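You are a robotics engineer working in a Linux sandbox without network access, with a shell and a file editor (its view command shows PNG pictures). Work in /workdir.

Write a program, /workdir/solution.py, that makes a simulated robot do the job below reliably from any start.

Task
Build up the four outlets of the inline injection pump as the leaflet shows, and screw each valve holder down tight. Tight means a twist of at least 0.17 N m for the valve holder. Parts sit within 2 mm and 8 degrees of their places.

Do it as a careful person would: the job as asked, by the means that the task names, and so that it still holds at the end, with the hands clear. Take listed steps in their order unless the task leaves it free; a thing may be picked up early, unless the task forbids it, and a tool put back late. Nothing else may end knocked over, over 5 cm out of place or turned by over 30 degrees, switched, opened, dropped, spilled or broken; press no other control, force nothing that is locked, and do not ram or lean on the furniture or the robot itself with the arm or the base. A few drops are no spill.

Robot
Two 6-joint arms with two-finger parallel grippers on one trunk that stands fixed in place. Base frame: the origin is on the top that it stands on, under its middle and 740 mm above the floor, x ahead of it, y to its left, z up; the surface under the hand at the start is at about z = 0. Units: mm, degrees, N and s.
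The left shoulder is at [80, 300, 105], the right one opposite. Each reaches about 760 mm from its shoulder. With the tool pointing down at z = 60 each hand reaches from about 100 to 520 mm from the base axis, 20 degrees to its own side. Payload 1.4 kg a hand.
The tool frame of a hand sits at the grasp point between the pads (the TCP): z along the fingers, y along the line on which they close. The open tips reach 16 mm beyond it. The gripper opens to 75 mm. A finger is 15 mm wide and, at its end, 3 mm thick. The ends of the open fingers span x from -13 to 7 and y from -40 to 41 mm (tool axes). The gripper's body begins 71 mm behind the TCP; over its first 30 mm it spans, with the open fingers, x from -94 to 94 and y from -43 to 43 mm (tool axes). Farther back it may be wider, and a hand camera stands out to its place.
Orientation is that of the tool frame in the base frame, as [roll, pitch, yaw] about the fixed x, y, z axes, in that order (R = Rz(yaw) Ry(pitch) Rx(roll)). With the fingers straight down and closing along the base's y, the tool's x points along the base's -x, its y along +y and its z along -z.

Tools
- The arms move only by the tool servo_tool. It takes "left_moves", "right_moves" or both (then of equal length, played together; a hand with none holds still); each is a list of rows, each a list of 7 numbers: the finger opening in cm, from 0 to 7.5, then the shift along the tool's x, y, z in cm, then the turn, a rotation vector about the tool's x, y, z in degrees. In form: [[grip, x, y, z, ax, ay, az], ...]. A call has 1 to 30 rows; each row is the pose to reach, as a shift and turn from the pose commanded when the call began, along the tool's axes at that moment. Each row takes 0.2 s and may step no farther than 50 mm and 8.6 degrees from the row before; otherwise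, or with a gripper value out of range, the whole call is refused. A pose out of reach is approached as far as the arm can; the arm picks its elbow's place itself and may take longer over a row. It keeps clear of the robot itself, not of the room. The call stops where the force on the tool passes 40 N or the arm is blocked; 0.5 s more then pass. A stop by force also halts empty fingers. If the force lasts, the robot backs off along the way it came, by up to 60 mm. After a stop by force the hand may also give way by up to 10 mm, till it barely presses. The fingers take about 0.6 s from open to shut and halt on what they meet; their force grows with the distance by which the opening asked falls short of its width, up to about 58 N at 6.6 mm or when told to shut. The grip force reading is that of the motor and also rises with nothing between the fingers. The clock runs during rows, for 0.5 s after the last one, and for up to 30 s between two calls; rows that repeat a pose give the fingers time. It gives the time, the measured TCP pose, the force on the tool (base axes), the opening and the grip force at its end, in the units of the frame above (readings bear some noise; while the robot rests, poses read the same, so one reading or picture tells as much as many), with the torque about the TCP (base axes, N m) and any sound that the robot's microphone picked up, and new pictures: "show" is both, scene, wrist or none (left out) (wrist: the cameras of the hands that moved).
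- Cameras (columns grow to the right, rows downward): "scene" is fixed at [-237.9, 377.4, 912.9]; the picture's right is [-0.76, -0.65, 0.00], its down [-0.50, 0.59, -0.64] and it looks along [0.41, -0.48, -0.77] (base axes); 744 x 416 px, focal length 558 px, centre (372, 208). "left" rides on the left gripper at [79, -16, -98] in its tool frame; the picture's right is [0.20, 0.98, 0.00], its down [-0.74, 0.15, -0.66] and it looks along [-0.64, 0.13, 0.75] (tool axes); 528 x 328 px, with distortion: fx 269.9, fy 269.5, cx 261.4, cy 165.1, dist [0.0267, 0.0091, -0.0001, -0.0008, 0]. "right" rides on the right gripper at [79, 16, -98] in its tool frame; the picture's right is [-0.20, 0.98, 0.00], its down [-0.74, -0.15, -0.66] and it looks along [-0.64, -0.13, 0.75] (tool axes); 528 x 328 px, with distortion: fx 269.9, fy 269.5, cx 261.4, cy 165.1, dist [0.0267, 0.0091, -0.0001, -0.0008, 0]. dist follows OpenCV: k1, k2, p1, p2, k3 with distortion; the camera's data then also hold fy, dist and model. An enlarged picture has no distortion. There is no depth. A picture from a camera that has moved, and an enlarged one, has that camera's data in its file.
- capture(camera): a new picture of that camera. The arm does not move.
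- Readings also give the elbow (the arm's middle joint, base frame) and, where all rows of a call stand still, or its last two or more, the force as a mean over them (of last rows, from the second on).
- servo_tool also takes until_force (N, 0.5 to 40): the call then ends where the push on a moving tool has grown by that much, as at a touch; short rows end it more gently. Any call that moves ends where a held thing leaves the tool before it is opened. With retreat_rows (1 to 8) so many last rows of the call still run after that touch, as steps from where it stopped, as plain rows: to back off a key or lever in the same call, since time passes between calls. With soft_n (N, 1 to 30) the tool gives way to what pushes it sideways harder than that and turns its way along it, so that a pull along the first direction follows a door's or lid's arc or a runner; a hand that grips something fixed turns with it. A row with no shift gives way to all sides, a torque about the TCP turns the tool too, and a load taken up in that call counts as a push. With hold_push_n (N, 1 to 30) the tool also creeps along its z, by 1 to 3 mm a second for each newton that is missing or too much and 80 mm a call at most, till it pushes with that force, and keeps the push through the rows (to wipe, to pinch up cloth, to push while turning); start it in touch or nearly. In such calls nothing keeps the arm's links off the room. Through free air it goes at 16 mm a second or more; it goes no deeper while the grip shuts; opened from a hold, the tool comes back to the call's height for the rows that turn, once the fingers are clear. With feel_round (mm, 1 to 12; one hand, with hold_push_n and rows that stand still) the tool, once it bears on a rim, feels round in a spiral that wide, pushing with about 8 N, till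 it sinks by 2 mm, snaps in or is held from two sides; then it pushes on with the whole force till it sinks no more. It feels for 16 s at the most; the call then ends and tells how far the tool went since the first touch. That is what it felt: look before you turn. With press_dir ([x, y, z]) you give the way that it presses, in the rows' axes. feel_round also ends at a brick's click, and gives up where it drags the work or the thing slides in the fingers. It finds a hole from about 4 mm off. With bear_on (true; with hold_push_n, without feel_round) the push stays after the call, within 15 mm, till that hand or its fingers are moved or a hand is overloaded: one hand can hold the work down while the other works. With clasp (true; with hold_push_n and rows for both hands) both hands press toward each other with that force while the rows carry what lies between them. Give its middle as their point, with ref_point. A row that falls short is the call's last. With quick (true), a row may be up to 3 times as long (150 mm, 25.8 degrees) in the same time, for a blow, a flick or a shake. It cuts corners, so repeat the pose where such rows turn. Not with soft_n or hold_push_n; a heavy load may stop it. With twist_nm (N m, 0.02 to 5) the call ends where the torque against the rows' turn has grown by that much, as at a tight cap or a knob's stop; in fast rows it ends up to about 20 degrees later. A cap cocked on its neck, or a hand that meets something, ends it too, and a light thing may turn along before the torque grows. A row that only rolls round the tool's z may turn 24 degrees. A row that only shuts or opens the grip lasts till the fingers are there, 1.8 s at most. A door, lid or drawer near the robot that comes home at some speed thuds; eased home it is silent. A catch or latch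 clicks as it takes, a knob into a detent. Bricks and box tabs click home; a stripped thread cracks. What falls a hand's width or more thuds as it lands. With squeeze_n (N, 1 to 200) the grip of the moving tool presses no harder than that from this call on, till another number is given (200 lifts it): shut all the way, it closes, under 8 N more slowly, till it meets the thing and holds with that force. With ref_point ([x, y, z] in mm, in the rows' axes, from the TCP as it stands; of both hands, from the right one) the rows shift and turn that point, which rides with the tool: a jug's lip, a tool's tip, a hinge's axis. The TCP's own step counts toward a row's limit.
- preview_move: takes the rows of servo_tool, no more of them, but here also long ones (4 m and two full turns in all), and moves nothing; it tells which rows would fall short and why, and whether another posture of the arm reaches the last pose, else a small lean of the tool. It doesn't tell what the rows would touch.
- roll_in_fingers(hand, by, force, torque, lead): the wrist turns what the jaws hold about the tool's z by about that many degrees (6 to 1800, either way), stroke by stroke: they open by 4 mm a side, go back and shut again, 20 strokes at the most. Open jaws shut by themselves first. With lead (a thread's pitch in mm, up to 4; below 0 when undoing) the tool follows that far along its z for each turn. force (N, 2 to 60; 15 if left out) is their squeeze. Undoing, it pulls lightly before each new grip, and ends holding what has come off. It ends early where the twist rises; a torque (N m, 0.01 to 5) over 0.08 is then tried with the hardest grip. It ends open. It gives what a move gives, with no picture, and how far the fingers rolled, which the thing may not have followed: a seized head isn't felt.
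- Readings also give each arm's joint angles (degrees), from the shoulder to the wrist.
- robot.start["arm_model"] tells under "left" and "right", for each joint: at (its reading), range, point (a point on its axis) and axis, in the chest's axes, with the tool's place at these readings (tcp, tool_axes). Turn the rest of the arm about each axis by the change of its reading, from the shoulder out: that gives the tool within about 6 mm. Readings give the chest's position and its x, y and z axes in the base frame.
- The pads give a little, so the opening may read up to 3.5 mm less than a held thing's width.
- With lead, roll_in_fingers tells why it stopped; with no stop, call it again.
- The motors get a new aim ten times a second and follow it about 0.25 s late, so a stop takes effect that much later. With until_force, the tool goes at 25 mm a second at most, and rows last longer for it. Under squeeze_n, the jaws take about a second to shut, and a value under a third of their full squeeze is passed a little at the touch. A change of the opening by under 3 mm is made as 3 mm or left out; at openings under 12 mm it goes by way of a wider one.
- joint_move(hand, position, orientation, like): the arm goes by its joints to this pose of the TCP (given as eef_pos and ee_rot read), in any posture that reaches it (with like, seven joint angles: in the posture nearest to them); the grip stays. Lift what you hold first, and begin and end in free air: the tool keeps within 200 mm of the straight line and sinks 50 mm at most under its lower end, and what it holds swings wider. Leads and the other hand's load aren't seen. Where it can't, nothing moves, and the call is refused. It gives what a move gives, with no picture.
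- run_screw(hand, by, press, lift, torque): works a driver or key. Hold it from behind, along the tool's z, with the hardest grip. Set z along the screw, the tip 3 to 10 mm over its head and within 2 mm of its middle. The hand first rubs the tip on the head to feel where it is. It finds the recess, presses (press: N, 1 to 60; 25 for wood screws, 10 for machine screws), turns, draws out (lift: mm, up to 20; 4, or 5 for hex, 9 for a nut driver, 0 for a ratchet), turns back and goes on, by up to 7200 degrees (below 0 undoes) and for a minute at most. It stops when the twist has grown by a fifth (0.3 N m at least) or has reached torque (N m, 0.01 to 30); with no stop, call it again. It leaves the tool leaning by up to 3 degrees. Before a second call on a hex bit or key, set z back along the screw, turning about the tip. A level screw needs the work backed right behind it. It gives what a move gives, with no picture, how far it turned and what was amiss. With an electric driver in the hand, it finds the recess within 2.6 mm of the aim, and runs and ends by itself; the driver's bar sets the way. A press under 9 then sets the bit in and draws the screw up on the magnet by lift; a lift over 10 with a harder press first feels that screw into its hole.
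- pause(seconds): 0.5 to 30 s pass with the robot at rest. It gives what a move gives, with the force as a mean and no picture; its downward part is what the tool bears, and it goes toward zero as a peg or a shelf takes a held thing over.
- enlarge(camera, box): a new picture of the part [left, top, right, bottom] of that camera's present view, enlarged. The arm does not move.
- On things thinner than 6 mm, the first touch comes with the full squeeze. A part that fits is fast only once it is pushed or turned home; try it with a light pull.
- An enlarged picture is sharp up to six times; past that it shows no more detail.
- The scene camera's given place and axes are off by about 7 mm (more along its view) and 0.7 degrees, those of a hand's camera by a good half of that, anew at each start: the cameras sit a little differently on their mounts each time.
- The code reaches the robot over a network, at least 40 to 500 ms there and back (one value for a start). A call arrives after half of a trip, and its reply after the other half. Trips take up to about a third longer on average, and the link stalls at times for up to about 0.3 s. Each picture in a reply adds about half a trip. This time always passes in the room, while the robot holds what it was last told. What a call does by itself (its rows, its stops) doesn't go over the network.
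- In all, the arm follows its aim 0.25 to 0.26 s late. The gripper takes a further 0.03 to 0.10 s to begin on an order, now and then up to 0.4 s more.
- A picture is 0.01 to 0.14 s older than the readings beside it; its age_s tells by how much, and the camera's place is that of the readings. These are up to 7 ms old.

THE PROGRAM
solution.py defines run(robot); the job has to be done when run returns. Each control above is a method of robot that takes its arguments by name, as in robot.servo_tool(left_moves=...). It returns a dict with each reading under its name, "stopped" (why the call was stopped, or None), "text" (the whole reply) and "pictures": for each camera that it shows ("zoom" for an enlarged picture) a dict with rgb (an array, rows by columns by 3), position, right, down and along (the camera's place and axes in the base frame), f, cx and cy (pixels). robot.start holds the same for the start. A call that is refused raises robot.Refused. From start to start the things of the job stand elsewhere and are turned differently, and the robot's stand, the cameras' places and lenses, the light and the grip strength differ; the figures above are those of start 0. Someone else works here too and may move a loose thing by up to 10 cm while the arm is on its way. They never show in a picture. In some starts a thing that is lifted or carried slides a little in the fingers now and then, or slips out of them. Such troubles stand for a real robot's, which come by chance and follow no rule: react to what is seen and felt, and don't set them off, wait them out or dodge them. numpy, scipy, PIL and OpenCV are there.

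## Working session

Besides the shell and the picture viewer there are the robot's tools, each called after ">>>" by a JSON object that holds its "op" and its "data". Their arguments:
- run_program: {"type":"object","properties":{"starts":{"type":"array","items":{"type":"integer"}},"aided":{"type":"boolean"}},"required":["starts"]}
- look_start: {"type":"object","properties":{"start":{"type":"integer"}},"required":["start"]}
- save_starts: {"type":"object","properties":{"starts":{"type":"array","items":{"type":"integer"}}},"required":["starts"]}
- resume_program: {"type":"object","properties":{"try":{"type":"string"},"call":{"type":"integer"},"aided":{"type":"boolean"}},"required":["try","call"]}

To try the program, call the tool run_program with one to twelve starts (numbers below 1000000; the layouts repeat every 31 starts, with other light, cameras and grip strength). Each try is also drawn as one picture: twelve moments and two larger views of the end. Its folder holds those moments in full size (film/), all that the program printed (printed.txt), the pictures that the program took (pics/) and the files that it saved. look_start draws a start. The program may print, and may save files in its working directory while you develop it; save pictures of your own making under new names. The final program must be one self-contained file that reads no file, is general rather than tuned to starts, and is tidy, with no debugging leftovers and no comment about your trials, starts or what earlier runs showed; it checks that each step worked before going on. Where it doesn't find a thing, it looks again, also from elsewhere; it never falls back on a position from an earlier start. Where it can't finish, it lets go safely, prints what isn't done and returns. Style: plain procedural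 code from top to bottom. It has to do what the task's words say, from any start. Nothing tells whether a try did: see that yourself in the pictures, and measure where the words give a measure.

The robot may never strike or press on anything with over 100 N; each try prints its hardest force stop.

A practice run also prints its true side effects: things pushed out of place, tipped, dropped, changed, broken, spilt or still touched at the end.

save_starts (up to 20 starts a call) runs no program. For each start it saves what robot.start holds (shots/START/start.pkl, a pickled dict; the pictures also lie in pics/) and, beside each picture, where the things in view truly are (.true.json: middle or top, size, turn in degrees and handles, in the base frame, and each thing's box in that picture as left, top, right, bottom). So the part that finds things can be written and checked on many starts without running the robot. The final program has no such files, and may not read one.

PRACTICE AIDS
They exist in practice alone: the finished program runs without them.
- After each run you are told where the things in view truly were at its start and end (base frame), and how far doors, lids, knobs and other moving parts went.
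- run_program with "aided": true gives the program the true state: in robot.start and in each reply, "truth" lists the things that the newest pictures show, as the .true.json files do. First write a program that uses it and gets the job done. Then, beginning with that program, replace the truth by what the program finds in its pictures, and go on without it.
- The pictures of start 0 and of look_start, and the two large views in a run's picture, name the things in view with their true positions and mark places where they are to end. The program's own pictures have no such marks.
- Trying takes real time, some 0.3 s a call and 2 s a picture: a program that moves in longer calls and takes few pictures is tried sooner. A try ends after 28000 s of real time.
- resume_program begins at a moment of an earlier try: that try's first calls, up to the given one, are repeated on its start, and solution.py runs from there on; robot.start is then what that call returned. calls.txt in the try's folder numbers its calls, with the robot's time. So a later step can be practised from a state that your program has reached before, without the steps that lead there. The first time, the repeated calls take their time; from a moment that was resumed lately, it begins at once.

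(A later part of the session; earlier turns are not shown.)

```bash
cd /workdir && cat src/d_arm.py src/e_moves.py src/f_looks.py
```

```text
# ---------------------------------------------------------------- the arm's model and its calibration
# The calibration holds six joint offsets, six joint compliances, a twist of the tool and the stand's height and lean.

JOINTS = [0, 1, 3, 4, 5, 6]
EXPECTED = np.r_[[2.5] * 6, 0.01, 0.5, 0.5, 0.8, 0.8, 0.01, 1, 0.5, 1, 0.4, 0.4, 0.4, 1.5, 0.3, 0.3]
PLAY = np.diag(np.square([0.5, 0.5, 0.5, 0.15, 0.15, 0.15]))


def arm_of(hand):
    m, start = S.robot.start['arm_model'][hand], S.robot.start
    return SimpleNamespace(
        hand=hand, chest=from_axes(*start['chest axes'], start['chest position']), zero=np.array(m['at'])[JOINTS],
        axes=unit(np.array(m['axis'])[JOINTS]), points=np.array(m['point'])[JOINTS],
        limits=np.array(m['range'])[JOINTS].T, tool=from_axes(*m['tool_axes'], m['tcp']))


def chain(arm, q):
    """The tool's pose at joint angles q, the joints' points, and the tool's motion for a degree of each joint."""
    T, axes, points = arm.chest, [], []
    for axis, point, angle in zip(arm.axes, arm.points, q - arm.zero):
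        axes.append(T[:3, :3] @ axis)
        points.append(apply(T, point))
        step = pose(turn=axis * angle)
        step[:3, 3] = point - step[:3, :3] @ point
        T = T @ step
    T = T @ arm.tool
    axes, points = np.array(axes), np.array(points)
    return T, points, np.c_[np.radians(np.cross(axes, T[:3, 3] - points)) @ T[:3, :3], axes @ T[:3, :3]].T


def adjoint(T):
    R = T[:3, :3]
    return np.block([[R, np.radians(np.cross(T[:3, 3], R.T).T)], [0 * R, R]])


def true_chain(q):
    """As chain, for where the calibrated working arm truly is; also how that depends on the calibration."""
    T, p, J = chain(S.arm, q)
    axes = J[3:].T @ T[:3, :3].T
    masses = np.array([0, 1.3, 1.0, 0.45, 0.4, 0.7])
    centres = np.vstack([(p[:4] + p[1:5]) / 2, p[5], apply(T, (-43, 0, -90))])
    moment = np.cumsum((masses[:, None] * centres)[::-1], 0)[::-1] - np.cumsum(masses[::-1])[::-1, None] * p
    load = (np.cross(moment, (0, 0, -9.81e-3)) * axes).sum(1)
    T, p, J = chain(S.arm, q + S.cal[:6] + S.cal[6:12] * load)
    T = pose((0, 0, S.cal[18]), (*S.cal[19:21], 0)) @ T @ twist(S.cal[12:18])
    return T, p, J, np.c_[J, J * load, np.eye(6), adjoint(inv(T))[:, 2:5]]


def tool_at(q):
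    return S.fix @ true_chain(q)[0]


def solve(model, goal, q, limits):
    """Joint angles near q at which the model's tool is at the goal, or None."""
    for _ in range(25):
        T, _, J = model(q)[:3]
        error = untwist(inv(T) @ goal)
        if norm(error) < 0.01:
            return q
        step = np.linalg.solve(J.T @ J + 1e-4 * np.eye(6), J.T @ error)
        new = np.clip(q + step * min(1, 30 / np.abs(step).max()), *limits)
        if norm(new - q) < 1e-4:
            break
        q = new
    return None


def joints_for(goal, q=None, margin=1.0):
    """Joint angles that put the working tool truly at the goal, or None."""
    goal = inv(S.fix) @ goal
    if q is None:
        heading = bearing(goal[:3, 3])
        q = np.r_[heading, 15, 80, 60, 90, np.clip(wrap(heading - yaw_of(goal) + 180), -110, 110)]
    return solve(true_chain, goal, q, S.arm.limits + [[margin], [-margin]])


def bearing(point):
    x, y, _ = point - apply(S.arm.chest, S.arm.points[0])
    return np.degrees(np.arctan2(y, x))


def calibrate():
    """Fit the calibration and the poses of pump and board to all sightings of them."""
    n = len(EXPECTED)
    anchors = list({id(s.anchor): s.anchor for s in S.sightings}.values())
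    for _ in range(4):
        H = np.diag(1 / np.square(np.r_[EXPECTED, np.tile([50, 50, 0.7, 20], len(anchors))]))
        pull = -H @ np.r_[S.cal, np.ravel([(0, 0, a.pose[2, 3] - a.height, 0) for a in anchors])]
        for s in S.sightings:
            T, _, _, by_cal = true_chain(s.q)
            k = n + 4 * [a is s.anchor for a in anchors].index(True)
            J = np.zeros((6, len(H)))
            J[:, :n], J[:, k:k + 4] = by_cal, -adjoint(inv(s.tool))[:, (0, 1, 2, 5)]
            error = untwist(inv(T) @ s.anchor.pose @ s.tool)
            W = s.weight / (1 + error @ s.weight @ error / 40)
            H += J.T @ W @ J
            pull += J.T @ W @ error
        x = np.linalg.solve(H, pull)
        S.cal = S.cal + x[:n]
        for a, d in zip(anchors, x[n:].reshape(-1, 4)):
            a.pose = a.pose @ flat(*d)
    S.fix = np.eye(4)


# ---------------------------------------------------------------- moves

def reading(hand):
    T = pose(S.reply[hand + '_eef_pos'])
    T[:3, :3] = Rotation.from_euler('xyz', S.reply[hand + '_ee_rot'], degrees=True).as_matrix()
    return T


def read_joints(arm):
    """The joint angles, made finer by the reading of the tool's pose."""
    q = np.array(S.reply[arm.hand + '_joint angles'])[JOINTS]
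    fine = solve(lambda a: chain(arm, a), reading(arm.hand), q, np.array([q - 3, q + 3]))
    return q if fine is None else fine


def note(reply):
    S.reply = reply
    S.q = read_joints(S.arm)
    S.width = reply[S.arm.hand + '_width']
    return reply


def tool():
    return tool_at(S.q)


def between(waypoints, mm, degrees, arm=None):
    """Joint angles along the waypoints, in steps no longer than given."""
    steps = []
    for a, b in zip(waypoints, waypoints[1:]):
        poses = [chain(arm or S.arm, q)[0] for q in np.linspace(a, b, 5)]
        size = [untwist(inv(A) @ B) for A, B in zip(poses, poses[1:])]
        n = int(4 * max(max(norm(d[:3]) / mm, norm(d[3:]) / degrees) for d in size)) + 1
        steps += list(np.linspace(a, b, n + 1)[1:])
    return steps


def play(steps, opening=None, arm=None, **options):
    """Run through the joint angles, a row each. Gives why it stopped short, if it did."""
    arm = arm or S.arm
    if opening is not None:
        S.opening[arm.hand] = opening
    steps = between([read_joints(arm)] + list(steps), 45, 8.2, arm)
    for k in range(0, len(steps), 30):
        origin = inv(chain(arm, read_joints(arm) if k == 0 else steps[k - 1])[0])
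        rows = [[S.opening[arm.hand] / 10, *untwist(origin @ chain(arm, q)[0]) / (10, 10, 10, 1, 1, 1)]
                for q in steps[k:k + 30]]
        last = {key: value for key, value in options.items() if key != 'show' or k + 30 >= len(steps)}
        if note(S.robot.servo_tool(**{arm.hand + '_moves': np.array(rows).tolist()}, **last))['stopped']:
            break
    return S.reply['stopped']


def grip(opening, **options):
    return play([S.q] * 3, opening, **options)


def straight(goal, mm=8.0, q=None):
    """Joint angles along the straight line to the goal, as far as the arm reaches."""
    q = S.q if q is None else q
    start, steps = tool_at(q), []
    d = untwist(inv(start) @ goal)
    for share in np.linspace(0, 1, int(max(norm(d[:3]) / mm, norm(d[3:]) / 5)) + 2)[1:]:
        q = joints_for(start @ twist(d * share), q, 0.0)
        if q is None:
            break
        steps.append(q)
    return steps


def shifted(T, dz):
    return pose((0, 0, dz)) @ T


def leaned(T, angle):
    """The pose with the fingers turned outward, away from the arm's base, about their tips."""
    tips, heading = apply(T, (0, 0, 16)), np.radians(bearing(T[:3, 3]))
    return pose(tips, angle * np.array([np.sin(heading), -np.cos(heading), 0])) @ pose(-tips) @ T


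def within_reach(T, q=None):
    """Joint angles for the pose, leaned as little as need be, or None."""
    for angle in range(0, 46, 3):
        found = joints_for(leaned(T, angle), q, 3.0)
        if found is not None:
            return found
    return None


# ---------------------------------------------------------------- keeping clear

def hand_points(width):
    """Points over the hand, in the tool frame."""
    points = []
    for z in (15.7, 11, 5, -2, -10, -20, -31, -43, -56, -66):
        back = np.interp(-z, (-16, 4, 28, 43, 56), (-6, -21, -42, -64, -95))
        for y in (width / 2, width / 2 + np.interp(-z, (-16, 5, 66), (3, 6.6, 30))):
            points += [(x, s * y, z) for x in np.linspace(back, 7, 4 + int(-back / 12)) for s in (1, -1)]
    points += [(x, y, z) for x in np.linspace(-95, 8, 6) for y in (-43, -15, 15, 43) for z in (-68, -92)]
    points += [np.add(p, (-43, 0, 0)) for z in (-120, -155, -190) for p in polygon(32, z, 6)]
    points += [S.camera[:3, 3] + (3, 0, -12) + s * 18 * axis for axis in np.eye(3) for s in (1, -1)]
    return np.array(points, float)


def obstacles(spare=None):
    """All that the hand keeps clear of. Behind the work, where the leaflets lean, it does not go at all."""
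    back = max(apply(S.board.pose, [(u, v, 0) for u in (-100, 100) for v in (-95, 95)])[:, 0].max(),
               S.pump.pose[0, 3] + 90)
    wall = hull([(back + d + 0.55 * z, y, z) for d in (0, 300) for y in (-900, 900) for z in (0, 270)])
    room = shape([], [box(-900, 900, -1200, 1200, -50, 0), wall])
    things = [(np.eye(4), room), (flat(0, 0), MAST), (S.pump.pose, PUMP), (S.board.pose, BOARD)]
    things += [(flat(*apply(arm.chest, arm.points[0])[:2]), ARM_FOOT) for arm in (S.arm, S.other)]
    return things + [(p.pose, p.kind.form) for p in S.parts if p is not spare and p is not S.held]


def distances(points, things):
    best = np.full(len(points), 1e3)
    for T, form in things:
        p = apply(inv(T), points)
        for planes in form.solids:
            best = np.minimum(best, (p @ planes[:, :3].T + planes[:, 3]).max(1))
    return best


def clearance(q, points, things, least):
    """The hand's room at q, as a multiple of what it should have: least at the fingertips, more behind them."""
    T, joints = true_chain(q)[:2]
    p = apply(S.fix @ T, points)
    upper = joints[2] - joints[1]
    along = np.clip((p - joints[1]) @ upper / (upper @ upper), 0, 1)
    room = np.minimum(distances(p, things), norm(p - joints[1] - np.outer(along, upper), axis=1) - 36)
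    return (room / (least + 0.08 * np.clip(16 - points[:, 2], 0, 80))).min()


def travel(goal, opening=None, **options):
    """Go to the joint angles by the lowest free way: up, across and down."""
    points = hand_points(max(S.width, opening or 0))
    if S.held:
        points = np.vstack([points, apply(S.in_hand, polygon(11, 0, 8) + polygon(11, S.held.kind.height, 8))])
    things, ends, best = obstacles(), [S.q, goal], None
    for height in (0, 70, 100, 130, 160, 185, 205, 225, 245, 265):
        tops = [q if tool_at(q)[2, 3] >= height else within_reach(shifted(tool_at(q), height - tool_at(q)[2, 3]), q)
                for q in ends]
        if any(q is None for q in tops):
            continue
        way = [S.q, *tops, goal]
        inner = [q for q in between(way, 14, 8) if min(norm(tool_at(q)[:3, 3] - tool_at(e)[:3, 3]) for e in ends) > 12]
        room = min([clearance(q, points, things, 9) for q in inner] + [1])
        if best is None or room > best[0] + 0.05:
            best = (room, way)
        if room >= 1:
            break
    if best[0] < 0.25:
        return 'no free way'
    way = [q for k, q in enumerate(best[1]) if k == 0 or norm(q - best[1][k - 1]) > 1e-6]
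    steps = sum((between([a, b], 30, 7) + [b] for a, b in zip(way, way[1:])), [])
    return play(steps + [goal], opening, **options)


def settle(goal, opening=None, **options):
    """Go to a goal nearby and rock the joints about it ever less, so that friction leaves them on it."""
    q = joints_for(goal, S.q, 0.0)
    if q is None:
        return 'out of reach'
    rocking = [q + share * (-1) ** k * np.array([0.5, 0.4, -0.8, 0.6, 0.8, 0.8]) for k, share in enumerate((1, 0.8, 0.6, 0.4, 0.2))]
    return play(straight(goal, 6)[:-1] + rocking + [q], opening, **options)


# ---------------------------------------------------------------- looking with the hand camera

def hand_picture(raw, q, width):
    pic = prepare(raw, tool_at(q) @ S.camera)
    pic.q, pic.width = q, width
    return aim(pic)


def aim(pic):
    """Set the picture's camera, and the fingers in front of it, by the present calibration."""
    T = tool_at(pic.q)
    pic.camera, pic.cover = T @ S.camera, [(T, fingers(pic.width, 1.0))]
    return pic


def pictures(point=None, zoom=3.0):
    """The hand camera's present picture, and an enlarged one round the point."""
    hand = S.arm.hand
    raw = S.reply['pictures'].get(hand) or S.robot.capture(camera=hand)['pictures'][hand]
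    pics = [hand_picture(raw, S.q, S.width)]
    if point is not None:
        size = np.array(pics[0].rgb.shape[1::-1])
        middle = np.clip(project(pics[0], point), size / zoom / 2, size - size / zoom / 2)
        corners = np.r_[middle - size / zoom / 2, middle + size / zoom / 2]
        pics.append(hand_picture(S.robot.enlarge(camera=hand, box=corners.tolist())['pictures']['zoom'], S.q, S.width))
    return pics


def find_fingers(pics):
    """Set where the camera is on the hand, by the fingers' outline in pictures with the same opening."""
    edges = []
    for s in (1, -1):
        y = pics[0].width / 2 + 0.07
        edges += line((5.5, s * y, 15.5), (-5, s * y, 15.5)) + line((-6.5, s * y, 14.3), (-21, s * y, -5.3))
        edges += line((6.43, s * (y + 3.26), 12.5), (6.69, s * (y + 5.87), -2.5))
        edges += line((6.2, s * (y + 0.4), 15.6), (6.5, s * (y + 2.2), 15.9)) * 2
    form = shape(edges, [], step=0.8)
    mean = SimpleNamespace(**vars(pics[0]))
    mean.im = np.percentile([features(pic.rgb, 0.7) for pic in pics], 70, axis=0).astype('f4') * np.float32([1, 0, 0])
    mean.gx, mean.gy = gradients(mean.im)
    mean.camera, mean.cover = S.camera, []
    points, ways = outline(edges, 1.5, np.zeros(3))
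    normals = normals_of(mean, points, ways)[1]
    shifts = np.stack(np.meshgrid(*[np.arange(-10, 10.1, 1.0)] * 3), -1).reshape(-1, 3)
    g = contrast(mean, project(mean, points[:, None] + shifts), normals)
    start = pose(shifts[(g / (g + 0.05)).mean(0).argmax()])
    found = fit([mean], [(start, form)], [], start, (3, 3, 3, 0.2, 0.2, 0.2), (1.5, 1, 1, 0.7, 0.7, 0.7))
    S.camera = inv(found.motion @ start) @ S.camera
    return found.score


def belongs(part, anchor):
    return part.anchor is anchor and part is not S.held


def held_thing():
    return [(tool() @ S.in_hand, S.held.kind.form)] if S.held else []


def locate(pics, anchor, wide=0.0):
    """Correct the tool's pose by the pump or the board in the pictures, searching as wide as given. Gives the fit."""
    things = [(anchor.pose, anchor.form)]
    if anchor is S.board:
        things += [(p.pose, p.kind.form) for p in S.parts if belongs(p, anchor)]
    others = [(p.pose, p.kind.form) for p in S.parts if p is not S.held and not (anchor is S.board is p.anchor)]
    others += [(a.pose, a.form) for a in (S.pump, S.board) if a is not anchor] + held_thing()
    T, start = tool_at(pics[0].q), np.eye(4)
    if wide:
        yaws = yaw_of(anchor.pose) + np.arange(-9, 9.1, 1.5)
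        spot = sweep(pics[:1], anchor.form, anchor.pose[2, 3], anchor.pose[:2, 3], (wide, wide), 2, yaws)[0][1]
        start = spot @ inv(anchor.pose)
    things = [(start @ P, form) for P, form in things]
    if wide:
        found = fit(pics, things, others, start @ T, (8, 8, 8, 3, 3, 3), (5, 4, 4, 3, 3, 2, 2, 1.5, 1, 0.7, 0.7))
    else:
        found = fit(pics, things, others, T, (1.5, 1.5, 1.5, 0.15, 0.15, 0.15), (3, 2, 1.5, 1, 0.7, 0.4))
    found.good = found.score > 0.35 and found.count > 60
    if found.good:
        S.fix = inv(found.motion @ start) @ S.fix
        spread = inv(found.info + np.eye(6) * 1e-2) * 2 + PLAY
        found.sighting = SimpleNamespace(q=pics[0].q, anchor=anchor, weight=inv(spread),
                                         tool=inv(anchor.pose) @ tool_at(pics[0].q))
        for pic in pics:
            aim(pic)
    return found
```

```bash
cd /workdir && cat src/g_survey.py src/h_pick.py dev/x1.py dev/rec.py
```

```text
# ---------------------------------------------------------------- finding the work

def kind(name, form, height, row, foot, width, tips, seat, gates, release):
    """row, foot: its place on the board. width, tips: where it is gripped. The rest are heights of its foot over the
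    pump: when seated, where it may catch on the way, and when it is let go."""
    return SimpleNamespace(**locals())


KINDS = [kind('pump barrel', BARREL, 47, -78, 12, 22, 38, -60, (0, -21.5), -37),
         kind('delivery valve', VALVE, 22.4, -22, 12, 14, 7, -13, (0,), -6),
         kind('copper washer', WASHER, 2, 30, 20, 22, -0.3, -9, (9.5, 2), 0.3),
         kind('valve spring', SPRING, 19, 80, 12, 11.5, 8, 2, (9.5,), 2.5),
         kind('valve holder', HOLDER, 47, None, 0, 22, 22, -7, (21, 2), -1)]
SQUEEZE = 35
FLIP = pose(turn=(0, 180, 0))


def scene_pictures():
    """The scene camera's view, in four enlarged pieces."""
    h, w = S.robot.start['pictures']['scene']['rgb'].shape[:2]
    boxes = [[x * w, y * h, (x + 0.53) * w, (y + 0.53) * h] for x in (0, 0.47) for y in (0, 0.47)]
    return [prepare(S.robot.enlarge(camera='scene', box=b)['pictures']['zoom']) for b in boxes]


def spot_in_scene(pics, anchor):
    """Set the pump's or the board's rough pose from the scene camera. Gives how well it matched."""
    foot = apply(S.arm.chest, S.arm.points[0])
    score, T = sweep(pics, anchor.form, anchor.height, foot + (240, 0, 0), (250, 520), 3, np.arange(0, 360, 4.0))[0]
    found = fit(pics, [(T, anchor.form)], [], T, (5, 5, 0.1, 0.5, 0.5, 3), (5, 4, 3))
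    anchor.pose = level(found.motion @ T, anchor.height)
    return score


def lay_out_board():
    for p in S.parts:
        if p.anchor is S.board:
            p.pose = S.board.pose @ p.place
        elif p.anchor is S.pump:
            p.pose = S.pump.pose @ p.place


def viewpoint(point, turn, lean, height):
    """Joint angles from which the hand camera sees the point well, clear of everything, or None."""
    points, things = hand_points(75), obstacles()
    for rise in range(0, 121, 15):
        back = 10 + (height + rise) * (0.3 + lean / 60)
        T = flat(*point[:2], point[2] + height + rise, bearing(point) + turn) @ pose((-back, 0, 0)) @ FLIP
        q = within_reach(leaned(T, lean))
        if q is not None and clearance(q, points, things, 25) >= 1:
            return q
    return None


def views_of(point, height, ways):
    pics = []
    for turn, lean in ways:
        q = viewpoint(point, turn, lean, height)
        if q is not None and not travel(q, 75, show='wrist'):
            pics += pictures()
    return pics


def survey():
    """Find the pump and the board, and calibrate the arm and its camera on them."""
    pics = scene_pictures()
    for anchor in (S.pump, S.board):
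        spot_in_scene(pics, anchor)
    lay_out_board()
    play(between([S.q, within_reach(pose((-100, 0, 50)) @ tool(), S.q)], 25, 6))
    ways = [(-55, 0), (0, 18), (0, 0), (55, 5)]
    seen = [(S.board, pic) for pic in views_of(S.board.pose[:3, 3] + (0, 0, 20), 100, ways)]
    seen += [(S.pump, pic) for pic in views_of(S.pump.pose[:3, 3], 60, ways)]
    find_fingers([pic for _, pic in seen])
    for wide in (45, 12):
        S.sightings = []
        for anchor, pic in seen:
            S.fix = np.eye(4)
            found = locate([aim(pic)], anchor, wide)
            if found.good:
                S.sightings.append(found.sighting)
        calibrate()
        lay_out_board()
    return all(any(s.anchor is a for s in S.sightings) for a in (S.pump, S.board))


def begin(robot):
    S.robot, S.cal, S.fix, S.held, S.sightings = robot, np.zeros(len(EXPECTED)), np.eye(4), None, []
    S.arm, S.other, S.opening = arm_of('right'), arm_of('left'), {'left': 75, 'right': 75}
    note(robot.start)
    raw = robot.start['pictures']['right']
    S.camera = inv(reading('right')) @ from_axes(raw['right'], raw['down'], raw['along'], raw['position'])
    S.pump = SimpleNamespace(form=PUMP, height=PUMP_TOP, pose=None)
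    S.board = SimpleNamespace(form=BOARD, height=0.0, pose=None)
    S.parts = [SimpleNamespace(kind=k, anchor=S.board, place=flat(k.row, v, k.foot), pose=None)
               for k in KINDS[:4] for v in COLUMNS]


# ---------------------------------------------------------------- picking and placing

def grasp(k, tilt):
    """The tool's pose in the frame of a part that it holds, with the fingers tilted about their closing line."""
    return pose((0, 0, k.tips), (0, -tilt, 0)) @ FLIP @ pose((-0.3, 0, -15.5))


def bore(i, z=0.0, yaw=0.0):
    return S.pump.pose @ flat(BORES[i], 0, z, yaw)


def best_yaw(place, hold, yaws, rises, opening, things, liking):
    """The cost and the best of the yaws at which the hand can hold a part at the place and at the rises above it."""
    points, best = hand_points(opening), (np.inf, None)
    for yaw in yaws:
        T, q, room = place @ flat(0, 0, 0, yaw) @ hold, None, 2.0
        if abs(wrap(bearing(T[:3, 3]) - yaw_of(T) + 180)) > 120:
            continue
        for rise in rises:
            q = joints_for(shifted(T, rise), q, 3.0)
            room = -1 if q is None else min(room, clearance(q, points, things, 0.8))
            if room < 0.7:
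                break
        else:
            best = min(best, (10 / room ** 2 + (q[5] / 100) ** 2 + liking(yaw), yaw))
    return best


def plan(part, i):
    """The tilt of the fingers and the yaws for taking the part and for setting it into bore i, or None."""
    k, things, best = part.kind, obstacles(part), (np.inf, None)
    on_ridge = k.form is WASHER and part.anchor is S.board
    yaws = np.arange(0, 360, 60.0 if k.form is HOLDER else 10.0)
    if on_ridge:
        yaws = [a for a in yaws if abs(wrap(a, 180)) <= 30]
    for tilt in (0, 4, 8, 12, 16, 20, 25, 30, 36):
        if best[0] < 5 + tilt / 3:
            break
        hold = grasp(k, tilt)
        lift = 36 if k.form is BARREL else 15
        take = best_yaw(part.pose, hold, yaws, (1, lift), k.width + 12, things, lambda a: 0)
        if take[1] is not None:
            put = best_yaw(bore(i), hold, np.arange(0, 360, 10.0), (2 + tilt / 6 + k.release, k.gates[0] + 7), k.width + 8,
                           things, lambda a: (wrap(a - 90) / 60) ** 2)
            best = min(best, (take[0] + put[0] + tilt / 3, (tilt, take[1], put[1])), key=lambda b: b[0])
    return best[1]


def others_than(part):
    return [(p.pose, p.kind.form) for p in S.parts if p is not part and p is not S.held] + [
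        (a.pose, a.form) for a in (S.pump, S.board)]


def refit(pics, part, sigma, reaches):
    """Fit a part that is not held to the pictures."""
    found = fit(pics, [(part.pose, part.kind.form)], others_than(part), part.pose, sigma, reaches)
    found.pose = found.motion @ part.pose
    return found


def fit_held(pics, sigma, reaches):
    T = tool()
    found = fit(pics, held_thing(), others_than(S.held), T @ S.in_hand @ flat(0, 0, S.held.kind.tips + 2), sigma, reaches)
    found.in_hand = inv(T) @ found.motion @ T @ S.in_hand
    return found


def pick(part, tilt, yaw):
    k, hold = part.kind, grasp(part.kind, tilt)
    over = k.height - k.tips + 10
    travel(within_reach(shifted(part.pose @ flat(0, 0, 0, yaw) @ hold, over)), k.width + 12, show='wrist')
    pics = pictures()
    found = locate(pics, part.anchor)
    S.sightings.append(found.sighting)
    for n in range(4):
        goal = part.pose @ flat(0, 0, 0, yaw) @ hold
        if n == 0:
            play(straight(shifted(goal, 5)))
        settle(goal, show='wrist')
        pics = pictures(part.pose[:3, 3] + (0, 0, k.tips))
        locate(pics, part.anchor)
        part.pose = refit(pics, part, (1, 1, 0.05, 0.05, 0.05, 0.01), (2, 1.5, 1, 0.6, 0.4)).pose
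        error = untwist(inv(goal) @ tool())
        print('  pick error', error.round(2))
        if norm(error[:2]) < 0.8 and abs(error[2]) < (0.3 if k.form is WASHER else 0.7):
            break
    grip(0, squeeze_n=SQUEEZE, show='wrist')
    pics = pictures(part.pose[:3, 3] + (0, 0, k.tips))
    locate(pics, part.anchor)
    found = refit(pics, part, (1, 1, 0.05, 0.3, 0.3, 0.01), (2, 1.5, 1, 0.6, 0.4))
    S.held, S.in_hand = part, inv(tool()) @ found.pose @ flat(0, 0, 0, yaw)
    print('  in hand', untwist(hold @ S.in_hand).round(2), S.width, S.reply['right_grip_force'])
    play(straight(shifted(tool(), 36 if k.form is BARREL else 15)))
    S.fix = np.eye(4)


def lower(i,b):
    k=S.held.kind
    def look(z):
        pics=pictures(bore(i,max(z,0)+k.tips*.4)[:3,3],2.6);f=locate(pics,S.pump);h=fit_held(pics,(1,.3,.5,.5,1,.01),(2,1.5,1,.6))
        e=untwist(inv(bore(i,z,b))@tool()@S.in_hand)
        print('  %d z %.1f err'%(_N[0],z),e.round(1),'held',h.x.round(1),round(h.score,2),round(f.score,2),S.reply['right_force'],S.width);return e
    at=lambda z:bore(i,z,b)@inv(S.in_hand)
    for g in k.gates:
        settle(at(g+2.5),show='wrist');look(g+2.5)
        z=max(g-4,k.release)
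        for n in range(5):
            play(straight(at(g+1.5),4)+straight(at(z),1.5,joints_for(at(g+1.5),S.q,0))+[joints_for(at(z),S.q,0)],show='wrist')
            if S.width<k.width-4: return False
            if look(z)[2]<1.2: break
            play(straight(shifted(tool(),g+2.5-z)))
    if z>k.release: play(straight(at(k.release),3),show='wrist');look(k.release)
    return True
def stage(k):
    for i in range(4):
      for attempt in range(2):
        left=[p for p in S.parts if p.kind is k and p.anchor is S.board]
        if not left: return
        part=left[0]
        pl=plan(part,i)
        if pl is None: print('NOPLAN',k.name,i);part.anchor=None;ok=False;break
        tilt,a,b=pl;print(k.name,i,tilt,a,b,_N)
        pick(part,tilt,a)
        if S.width>k.width-2: travel(within_reach(bore(i,k.gates[0]+7,b)@inv(S.in_hand)),show='wrist')
        ok=S.width>k.width-2
        if ok: locate(pictures(),S.pump);ok=lower(i,b)
        if ok: break
        print('LOST',_N);S.held=None;grip(k.width+12,squeeze_n=200)
        S.robot.capture(camera='scene');pictures();part.anchor=None;part.pose=flat(2000,0);break
      if ok:
        grip(k.width+7,squeeze_n=200)
        S.held=None;part.anchor=S.pump;part.place=flat(BORES[i],0,k.seat)
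        calibrate();lay_out_board()
        play(straight(shifted(tool(),k.height-k.tips+12 if k.form is SPRING else 15)))
        travel(within_reach(bore(i,38,b)@pose((35,0,0))@FLIP),show='wrist');pics=pictures(bore(i)[:3,3],4);locate(pics,S.pump)
        f=refit(pics,part,(.5,.5,2,1,1,.01),(3,2,1,.6));print('  seated',_N,f.x.round(1),round(f.score,2),f.count)
def run(robot):
    global print
    import builtins
    out=open('detail.txt','w')
    def print(*a):
        builtins.print(*a,file=out,flush=True)
        if not str(a[0]).startswith('  ') and not any(a[0]==k.name for k in KINDS): builtins.print(*a)
    begin(robot)
    print(survey(),S.cal.round(2),untwist(S.pump.pose).round(1),untwist(S.board.pose).round(1))
    for n,k in enumerate(KINDS[:4]):
        stage(k);_save(str(n))

# ======== practice-only recording wrapper
import pickle as _pk, time as _tm, traceback as _tb, os as _os
_LOG=[];_N=[0]
def _pack(r):
    d=dict(r);d['pictures']={c:{**{k:v for k,v in p.items() if k!='rgb'},'png':cv2.imencode('.png',np.asarray(p['rgb']),[16,1])[1]} for c,p in r.get('pictures',{}).items()};return d
class _Rec:
    def __init__(s,r): s.r=r;s.start=r.start;s.Refused=r.Refused;_LOG.append(('start',{},_pack(r.start)))
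    def __getattr__(s,n):
        f=getattr(s.r,n)
        def g(**k):
            try: r=f(**k)
            except s.Refused as e: _LOG.append((n,k,str(e)));print('REFUSED',n,e);raise
            _LOG.append((n,k,_pack(r)));_N[0]+=1
            if r.get('stopped'): print('   [%d stopped: %s]'%(_N[0],r['stopped']))
            return r
        return g
_run=run
def run(robot):
    t=_tm.time()
    try: _run(_Rec(robot))
    except Exception: print(_tb.format_exc())
    print('calls',_N[0],'pics',sum(len(r['pictures']) for _,_,r in _LOG if isinstance(r,dict)),'real s',round(_tm.time()-t),'cpu',round(_tm.process_time()))
    _pk.dump(_LOG,open('log.pkl','wb'))
class _P(_pk.Pickler):
    def persistent_id(s,o):
        if o is getattr(S,'robot',None): return 'robot'
        if isinstance(o,SimpleNamespace):
            for n in('PUMP','BOARD','BARREL','VALVE','WASHER','SPRING','HOLDER'):
                if o is globals()[n]: return n
            for i,k in enumerate(KINDS):
                if o is k: return 'K%d'%i
class _U(_pk.Unpickler):
    def persistent_load(s,n): return None if n=='robot' else KINDS[int(n[1])] if n[0]=='K' else globals()[n]
def _save(name):
    _P(open('ck_%s.pkl'%name,'wb')).dump({**vars(S),'reply':None,'_n':_N[0]});print('CHECKPOINT',name,_N[0])
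def _restore(robot,run,name):
    import glob
    d=_U(open(glob.glob('/workdir/runs/%s*/ck_%s.pkl'%(run,name))[0],'rb')).load();vars(S).update(d);S.robot=robot;note(robot.start)
```

```bash
cd /workdir && cat dev/x3.py dev/x4.py dev/x5.py dev/x6.py dev/x7.py; cat dl.py
```

```text
def flip_pump():
    F=flat(0,0,0,180);S.pump.pose=S.pump.pose@F
    for s in S.sightings:
        if s.anchor is S.pump: s.tool=F@s.tool
    for p in S.parts:
        if p.anchor is S.pump: p.place=F@p.place
def run(robot):
    S.arm=None
    _restore(robot,'010','3');print(list(robot.start))
    flip_pump();S.fix=np.eye(4)
    mid=S.pump.pose[:3,3]*(1,1,0)-(110,0,0)
    pics=views_of(mid,150,[(0,0),(-50,0),(50,0)])
    c=sweep(pics,HOLDER,0,mid,(110,180),2,[0],8)
    for s,T in c: print(round(s,2),T[:2,3].round())
    k=KINDS[4]
    for s,T in c[:4]:
        best=None
        for yaw in (0,15,30,45):
            p=SimpleNamespace(kind=k,anchor=None,pose=T@flat(0,0,0,yaw));f=refit(pics,p,(3,3,.1,.1,.1,6),(3,2,1.5,1,1))
            if best is None or f.score>best.score: best=f
        p.pose=best.pose;S.parts.append(p);print(untwist(p.pose).round(1),round(best.score,2))
    _save('a')
    p=max(S.parts[-4:],key=lambda p:p.pose[1,3])
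    for turn,lean,h in((0,0,30),(-60,0,30),(40,25,20),(-40,-20,30)):
        q=viewpoint(p.pose[:3,3]+(0,0,25),turn,lean,h)
        if q is not None:
            travel(q,75,show='wrist');pictures(p.pose[:3,3]+(0,0,25),3);print(_N,tool()[:3,3].round())
    _save('b')
def moment():
    return np.array(S.reply['right_moment']),np.array(S.reply['right_force'])
def pick_holder(part,tilt,yaw):
    k,hold=part.kind,grasp(part.kind,tilt)
    travel(within_reach(shifted(part.pose@flat(0,0,0,yaw)@hold,35)),k.width+14,show='wrist')
    part.pose=refit(pictures(),part,(3,3,.05,.05,.05,3),(3,2,1.5,1,.6)).pose
    for n in range(3):
        goal=part.pose@flat(0,0,0,yaw)@hold
        settle(goal,show='wrist');pics=pictures(part.pose[:3,3]+(0,0,k.tips),2.5)
        part.pose=refit(pics,part,(1,1,.05,.05,.05,2),(2,1.5,1,.6,.4)).pose
        error=untwist(inv(part.pose@flat(0,0,0,yaw)@hold)@tool());print('  pick',error.round(1))
        if norm(error[:2])<.9: break
    grip(12,squeeze_n=SQUEEZE,show='wrist');pics=pictures(part.pose[:3,3]+(0,0,k.tips),2.5)
    f=refit(pics,part,(1,1,.5,.3,.3,2),(2,1.5,1,.6,.4))
    S.held,S.in_hand=part,inv(tool())@f.pose@flat(0,0,0,yaw);print('  in hand',untwist(hold@S.in_hand).round(2),S.width)
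    play(straight(shifted(tool(),15)));S.fix=np.eye(4)
def look(i,z,b):
    pics=pictures(bore(i,max(z,0)+12)[:3,3],2.3);f=locate(pics,S.pump);h=fit_held(pics,(1,.3,1,.5,1.5,1),(2,1.5,1,.6));S.in_hand=h.in_hand
    e=untwist(inv(bore(i,z,b))@tool()@S.in_hand)
    print('  %d z %.1f err'%(_N[0],z),e.round(1),'held',h.x.round(1),round(h.score,2),round(f.score,2),*moment(),S.width);return e
def run(robot):
    _restore(robot,'012','b');k=KINDS[4];S.fix=np.eye(4)
    part=max(S.parts[-4:],key=lambda p:p.pose[1,3]);i=0
    tilt,a,b=plan(part,i);print(tilt,a,b)
    pick_holder(part,tilt,a)
    at=lambda z:bore(i,z,b)@inv(S.in_hand)
    travel(within_reach(at(30)),show='wrist');look(i,30,b)
    settle(at(24),show='wrist');look(i,24,b)
    for z in (15,8,4,1,-1,-3,-5):
        play(straight(at(z),2)+[joints_for(at(z),S.q,0)],show='wrist')
        if look(i,z,b)[2]>1.5: break
    S.b,S.tilt=b,tilt;_save('c')
def moment():
    return np.array(S.reply['right_moment']),np.array(S.reply['right_force'])
def pick_holder(part,tilt,yaw):
    k,hold=part.kind,grasp(part.kind,tilt)
    travel(within_reach(shifted(part.pose@flat(0,0,0,yaw)@hold,35)),k.width+14,show='wrist')
    part.pose=refit(pictures(),part,(3,3,.05,.05,.05,3),(3,2,1.5,1,.6)).pose
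    for n in range(3):
        goal=part.pose@flat(0,0,0,yaw)@hold
        settle(goal,show='wrist');pics=pictures(part.pose[:3,3]+(0,0,k.tips),2.5)
        part.pose=refit(pics,part,(1,1,.05,.05,.05,2),(2,1.5,1,.6,.4)).pose
        error=untwist(inv(part.pose@flat(0,0,0,yaw)@hold)@tool());print('  pick',error.round(1))
        if norm(error[:2])<.9: break
    grip(12,squeeze_n=SQUEEZE,show='wrist');pics=pictures(part.pose[:3,3]+(0,0,k.tips),2.5)
    f=refit(pics,part,(1,1,.5,.3,.3,2),(2,1.5,1,.6,.4))
    S.held,S.in_hand=part,inv(tool())@f.pose@flat(0,0,0,yaw);print('  in hand',untwist(hold@S.in_hand).round(2),S.width)
    play(straight(shifted(tool(),15)));S.fix=np.eye(4)
def look(i,z,b):
    pics=pictures(bore(i,max(z,0)+12)[:3,3],2.3);f=locate(pics,S.pump);h=fit_held(pics,(1,.3,1,.5,1.5,1),(2,1.5,1,.6));S.in_hand=h.in_hand
    e=untwist(inv(bore(i,z,b))@tool()@S.in_hand)
    print('  %d z %.1f err'%(_N[0],z),e.round(1),'held',h.x.round(1),round(h.score,2),round(f.score,2),*moment(),S.width);return e

def arc(i,z0,z1,y0,y1,hold,q):
    out=[]
    for t in np.linspace(0,1,int(abs(y1-y0)/7)+2)[1:]:
        q=joints_for(bore(i,z0+(z1-z0)*t,y0+(y1-y0)*t)@hold,q,0);out.append(q)
    return out
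def see(i,part):
    pics=pictures(bore(i,18)[:3,3],2.3);f=locate(pics,S.pump)
    g=refit(pics,part,(.2,.2,1,.2,.2,5),(2,1.5,1,.6,.4));part.pose=g.pose
    return untwist(inv(bore(i))@g.pose).round(2),round(g.score,2)
def run(robot):
    _restore(robot,'013','c');k=KINDS[4];i=0;b=S.b;part=S.held
    hold=inv(S.in_hand)
    play(straight(bore(i,1.5,b)@hold));print(*moment())
    play(arc(i,1.5,-1.,b,b,hold,S.q)+arc(i,-1.,-1.5,b,b-60,hold,S.q),show='wrist');look(i,0,b-60)
    part.pose=bore(i,-.3,b-60);S.held=None
    grip(31,squeeze_n=200,show='wrist');print(*see(i,part))
    hold=grasp(k,8);play(straight(part.pose@hold))
    for n in range(30):
        z=(inv(bore(i))@part.pose)[2,3];y=yaw_of(inv(bore(i))@part.pose);y=100+wrap(y-100,60)
        q=joints_for(bore(i,z,y)@hold,S.q,0)
        now=yaw_of(inv(bore(i))@tool()@inv(hold))
        play(arc(i,z,z,now,y,hold,S.q)+[q]);m0=moment()
        grip(12,squeeze_n=SQUEEZE);m1=moment();w=S.width
        st=play(arc(i,z,z-.25,y,y-60,hold,S.q),twist_nm=.3);m2=moment();w2=S.width
        turned=yaw_of(inv(bore(i))@tool()@inv(hold))-y
        grip(31,squeeze_n=200,show='wrist');m3=moment()
        part.pose=bore(i,z,y+turned)
        print(n,_N,'Mz',[m[0][2] for m in(m0,m1,m2,m3)],'F',m2[1],'w',w,w2,'turned',round(turned,1),*see(i,part))
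        if st: break
    S.part=part;_save('d')
def moment():
    return np.array(S.reply['right_moment']),np.array(S.reply['right_force'])
def pick_holder(part,tilt,yaw):
    k,hold=part.kind,grasp(part.kind,tilt)
    travel(within_reach(shifted(part.pose@flat(0,0,0,yaw)@hold,35)),k.width+14,show='wrist')
    part.pose=refit(pictures(),part,(3,3,.05,.05,.05,3),(3,2,1.5,1,.6)).pose
    for n in range(3):
        goal=part.pose@flat(0,0,0,yaw)@hold
        settle(goal,show='wrist');pics=pictures(part.pose[:3,3]+(0,0,k.tips),2.5)
        part.pose=refit(pics,part,(1,1,.05,.05,.05,2),(2,1.5,1,.6,.4)).pose
        error=untwist(inv(part.pose@flat(0,0,0,yaw)@hold)@tool());print('  pick',error.round(1))
        if norm(error[:2])<.9: break
    grip(12,squeeze_n=SQUEEZE,show='wrist');pics=pictures(part.pose[:3,3]+(0,0,k.tips),2.5)
    f=refit(pics,part,(1,1,.5,.3,.3,2),(2,1.5,1,.6,.4))
    S.held,S.in_hand=part,inv(tool())@f.pose@flat(0,0,0,yaw);print('  in hand',untwist(hold@S.in_hand).round(2),S.width)
    play(straight(shifted(tool(),15)));S.fix=np.eye(4)
def look(i,z,b):
    pics=pictures(bore(i,max(z,0)+12)[:3,3],2.3);f=locate(pics,S.pump);h=fit_held(pics,(1,.3,1,.5,1.5,1),(2,1.5,1,.6));S.in_hand=h.in_hand
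    e=untwist(inv(bore(i,z,b))@tool()@S.in_hand)
    print('  %d z %.1f err'%(_N[0],z),e.round(1),'held',h.x.round(1),round(h.score,2),round(f.score,2),*moment(),S.width);return e

def arc(i,z0,z1,y0,y1,hold,q):
    out=[]
    for t in np.linspace(0,1,int(abs(y1-y0)/7)+2)[1:]:
        q=joints_for(bore(i,z0+(z1-z0)*t,y0+(y1-y0)*t)@hold,q,0);out.append(q)
    return out
def see(i,part):
    pics=pictures(bore(i,18)[:3,3],2.3);f=locate(pics,S.pump)
    g=refit(pics,part,(.2,.2,1,.2,.2,5),(2,1.5,1,.6,.4));part.pose=g.pose
    return untwist(inv(bore(i))@g.pose).round(2),round(g.score,2)

def run(robot):
    np.set_printoptions(suppress=True,linewidth=200)
    _restore(robot,'015','d');k=KINDS[4];i=0;hold=grasp(k,8);part=S.part
    y0=yaw_of(tool());z=-6.9
    R=S.robot
    for n in range(8):
        T=tool();ax=inv(T)[:3,:3]@(0,0,-1.);ref=apply(inv(T),bore(i,25)[:3,3])
        note(R.servo_tool(right_moves=[[1.2,0,0,0,*(ax*5)]]*3,ref_point=ref.tolist(),**({'squeeze_n':200} if n==0 else {})))
        print(n,round(yaw_of(tool())-y0,1),*moment(),S.reply.get('right_mean force'),S.width,S.reply['right_grip_force'],S.reply['right_joint angles'][-1],[l for l in S.reply['text'].split(chr(10)) if 'sound' in l or 'crack' in l or 'heard' in l])
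    grip(31,squeeze_n=200,show='wrist');print(*see(i,part))
def run(robot):
    np.set_printoptions(suppress=True,linewidth=200)
    _restore(robot,'011_start4','0');S.fix=np.eye(4)
    for name,anchor,place,w,tilt in (('pump',S.pump,flat(-50,0,0,80),20,0),('pump',S.pump,flat(-50,0,0,110),8,0),('pump',S.pump,flat(-25,0,0,80),26,12),('board',S.board,flat(55,-45,12,90),8,0),('board',S.board,flat(5,-45,12,100),20,0),('block',S.board,flat(-78,-45,44,100),20,0),('table',S.board,flat(30,-125,0,100),20,0)):
        hold=pose(turn=(0,-tilt,0))@FLIP@pose((-.3,0,-15.5));P=anchor.pose@place
        travel(within_reach(shifted(P@hold,15)),w,show='wrist');locate(pictures(),anchor)
        settle(shifted(P@hold,4),show='wrist');locate(pictures(P[:3,3],2),anchor)
        for z in (-1,-1):
            play(straight(shifted(P@hold,z),1.5)+[joints_for(shifted(P@hold,z),S.q,0)]*2,show='wrist');f=locate(pictures(P[:3,3],2),anchor)
            tips=apply(inv(P)@tool(),[(x,s*(S.width/2+1.5),15.5) for x in (-5.6,6) for s in (1,-1)])
            print(name,w,tilt,tips[:,2].round(2),S.reply['right_force'],round(f.score,2))
        play(straight(shifted(tool(),20)))
    raw=robot.capture(camera='scene')['pictures']['scene'];u=project(prepare(raw),apply(tool(),(0,0,-60)))
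    robot.enlarge(camera='scene',box=[u[0]-90,u[1]-60,u[0]+90,u[1]+60])
import pickle,glob,time,sys
exec(''.join(open(f).read() for f in sorted(glob.glob('/workdir/src/[a-y]_*.py'))))
from mont import mont
np.set_printoptions(linewidth=200,suppress=True)
def load(run):
    L=pickle.load(open(glob.glob('/workdir/runs/%s*/log.pkl'%run)[0],'rb'))
    for n,k,r in L:
        if isinstance(r,dict):
            for p in r['pictures'].values(): p['rgb']=cv2.imdecode(p['png'],1)
    return L
def draw(pic,things,others=[],s=2,im=None,col=(255,0,255)):
    if im is None: im=cv2.resize(pic.rgb,None,fx=s,fy=s,interpolation=cv2.INTER_CUBIC)
    p,w=seen_edges(pic,things,others)
    for u in (project(pic,p)+.5)*s-.5: cv2.circle(im,(int(u[0]*16),int(u[1]*16)),12,col,-1,cv2.LINE_AA,4)
    return im
def sheet(L,calls,out='/tmp/m1.png',cols=3,scale=1):
    ims=[]
    for c in calls:
        for p in L[c][2]['pictures'].values():
            im=p['rgb'].copy();cv2.putText(im,str(c),(4,14),0,.5,(255,0,255),2);ims.append(im)
    mont(ims,out,cols,scale)
def track(L,show=None):
    begin(SimpleNamespace(start=L[0][2]));C=reading('right');out=[]
    for i,(n,k,r) in enumerate(L):
        if n!='servo_tool' or isinstance(r,str) or 'right_moves' not in k: continue
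        q0=S.q;note(r);rows=np.array(k['right_moves']);path=[C@twist(x[1:]*(10,10,10,1,1,1)) for x in rows];C=path[-1]
        if r['stopped']: C=reading('right')
        qs=[];q=q0
        for P in path:
            z=solve(lambda a:chain(S.arm,a),P,q,S.arm.limits+[[-20],[20]]);q=q if z is None else z;qs.append(q)
        out.append((i,q0,np.array(qs),S.q))
        if show and i in show: print(i,len(rows),r['clock'],reading('right')[:3,3],'e',(reading('right')[:3,3]-C[:3,3]).round(1),'dq',(S.q-qs[-1]).round(2),'last',(qs[-1]-qs[max(-len(qs),-6)]).round(2),r['right_force'],r['right_width'],r['right_grip_force'],(r['stopped'] or '')[:40])
    return out
class _U(pickle.Unpickler):
    def persistent_load(s,n): return None if n=='robot' else KINDS[int(n[1])] if n[0]=='K' else globals()[n]
def ck(run,name):
    vars(S).update(_U(open(glob.glob('/workdir/runs/%s*/ck_%s.pkl'%(run,name))[0],'rb')).load())
def pics_at(L,c):
    "hand pictures of call c (a move with show) and of the enlargements that follow"
    k=c
    while 'right_eef_pos' not in L[k][2]: k-=1
    note(L[k][2]);out=[]
    for j in range(c,len(L)):
        if j>c and L[j][0] not in('enlarge','capture'): break
        for n,p in L[j][2]['pictures'].items():
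            if n=='right' or n=='zoom' and L[j][1]['camera']=='right': out.append(hand_picture(p,S.q,S.width))
    return out
```

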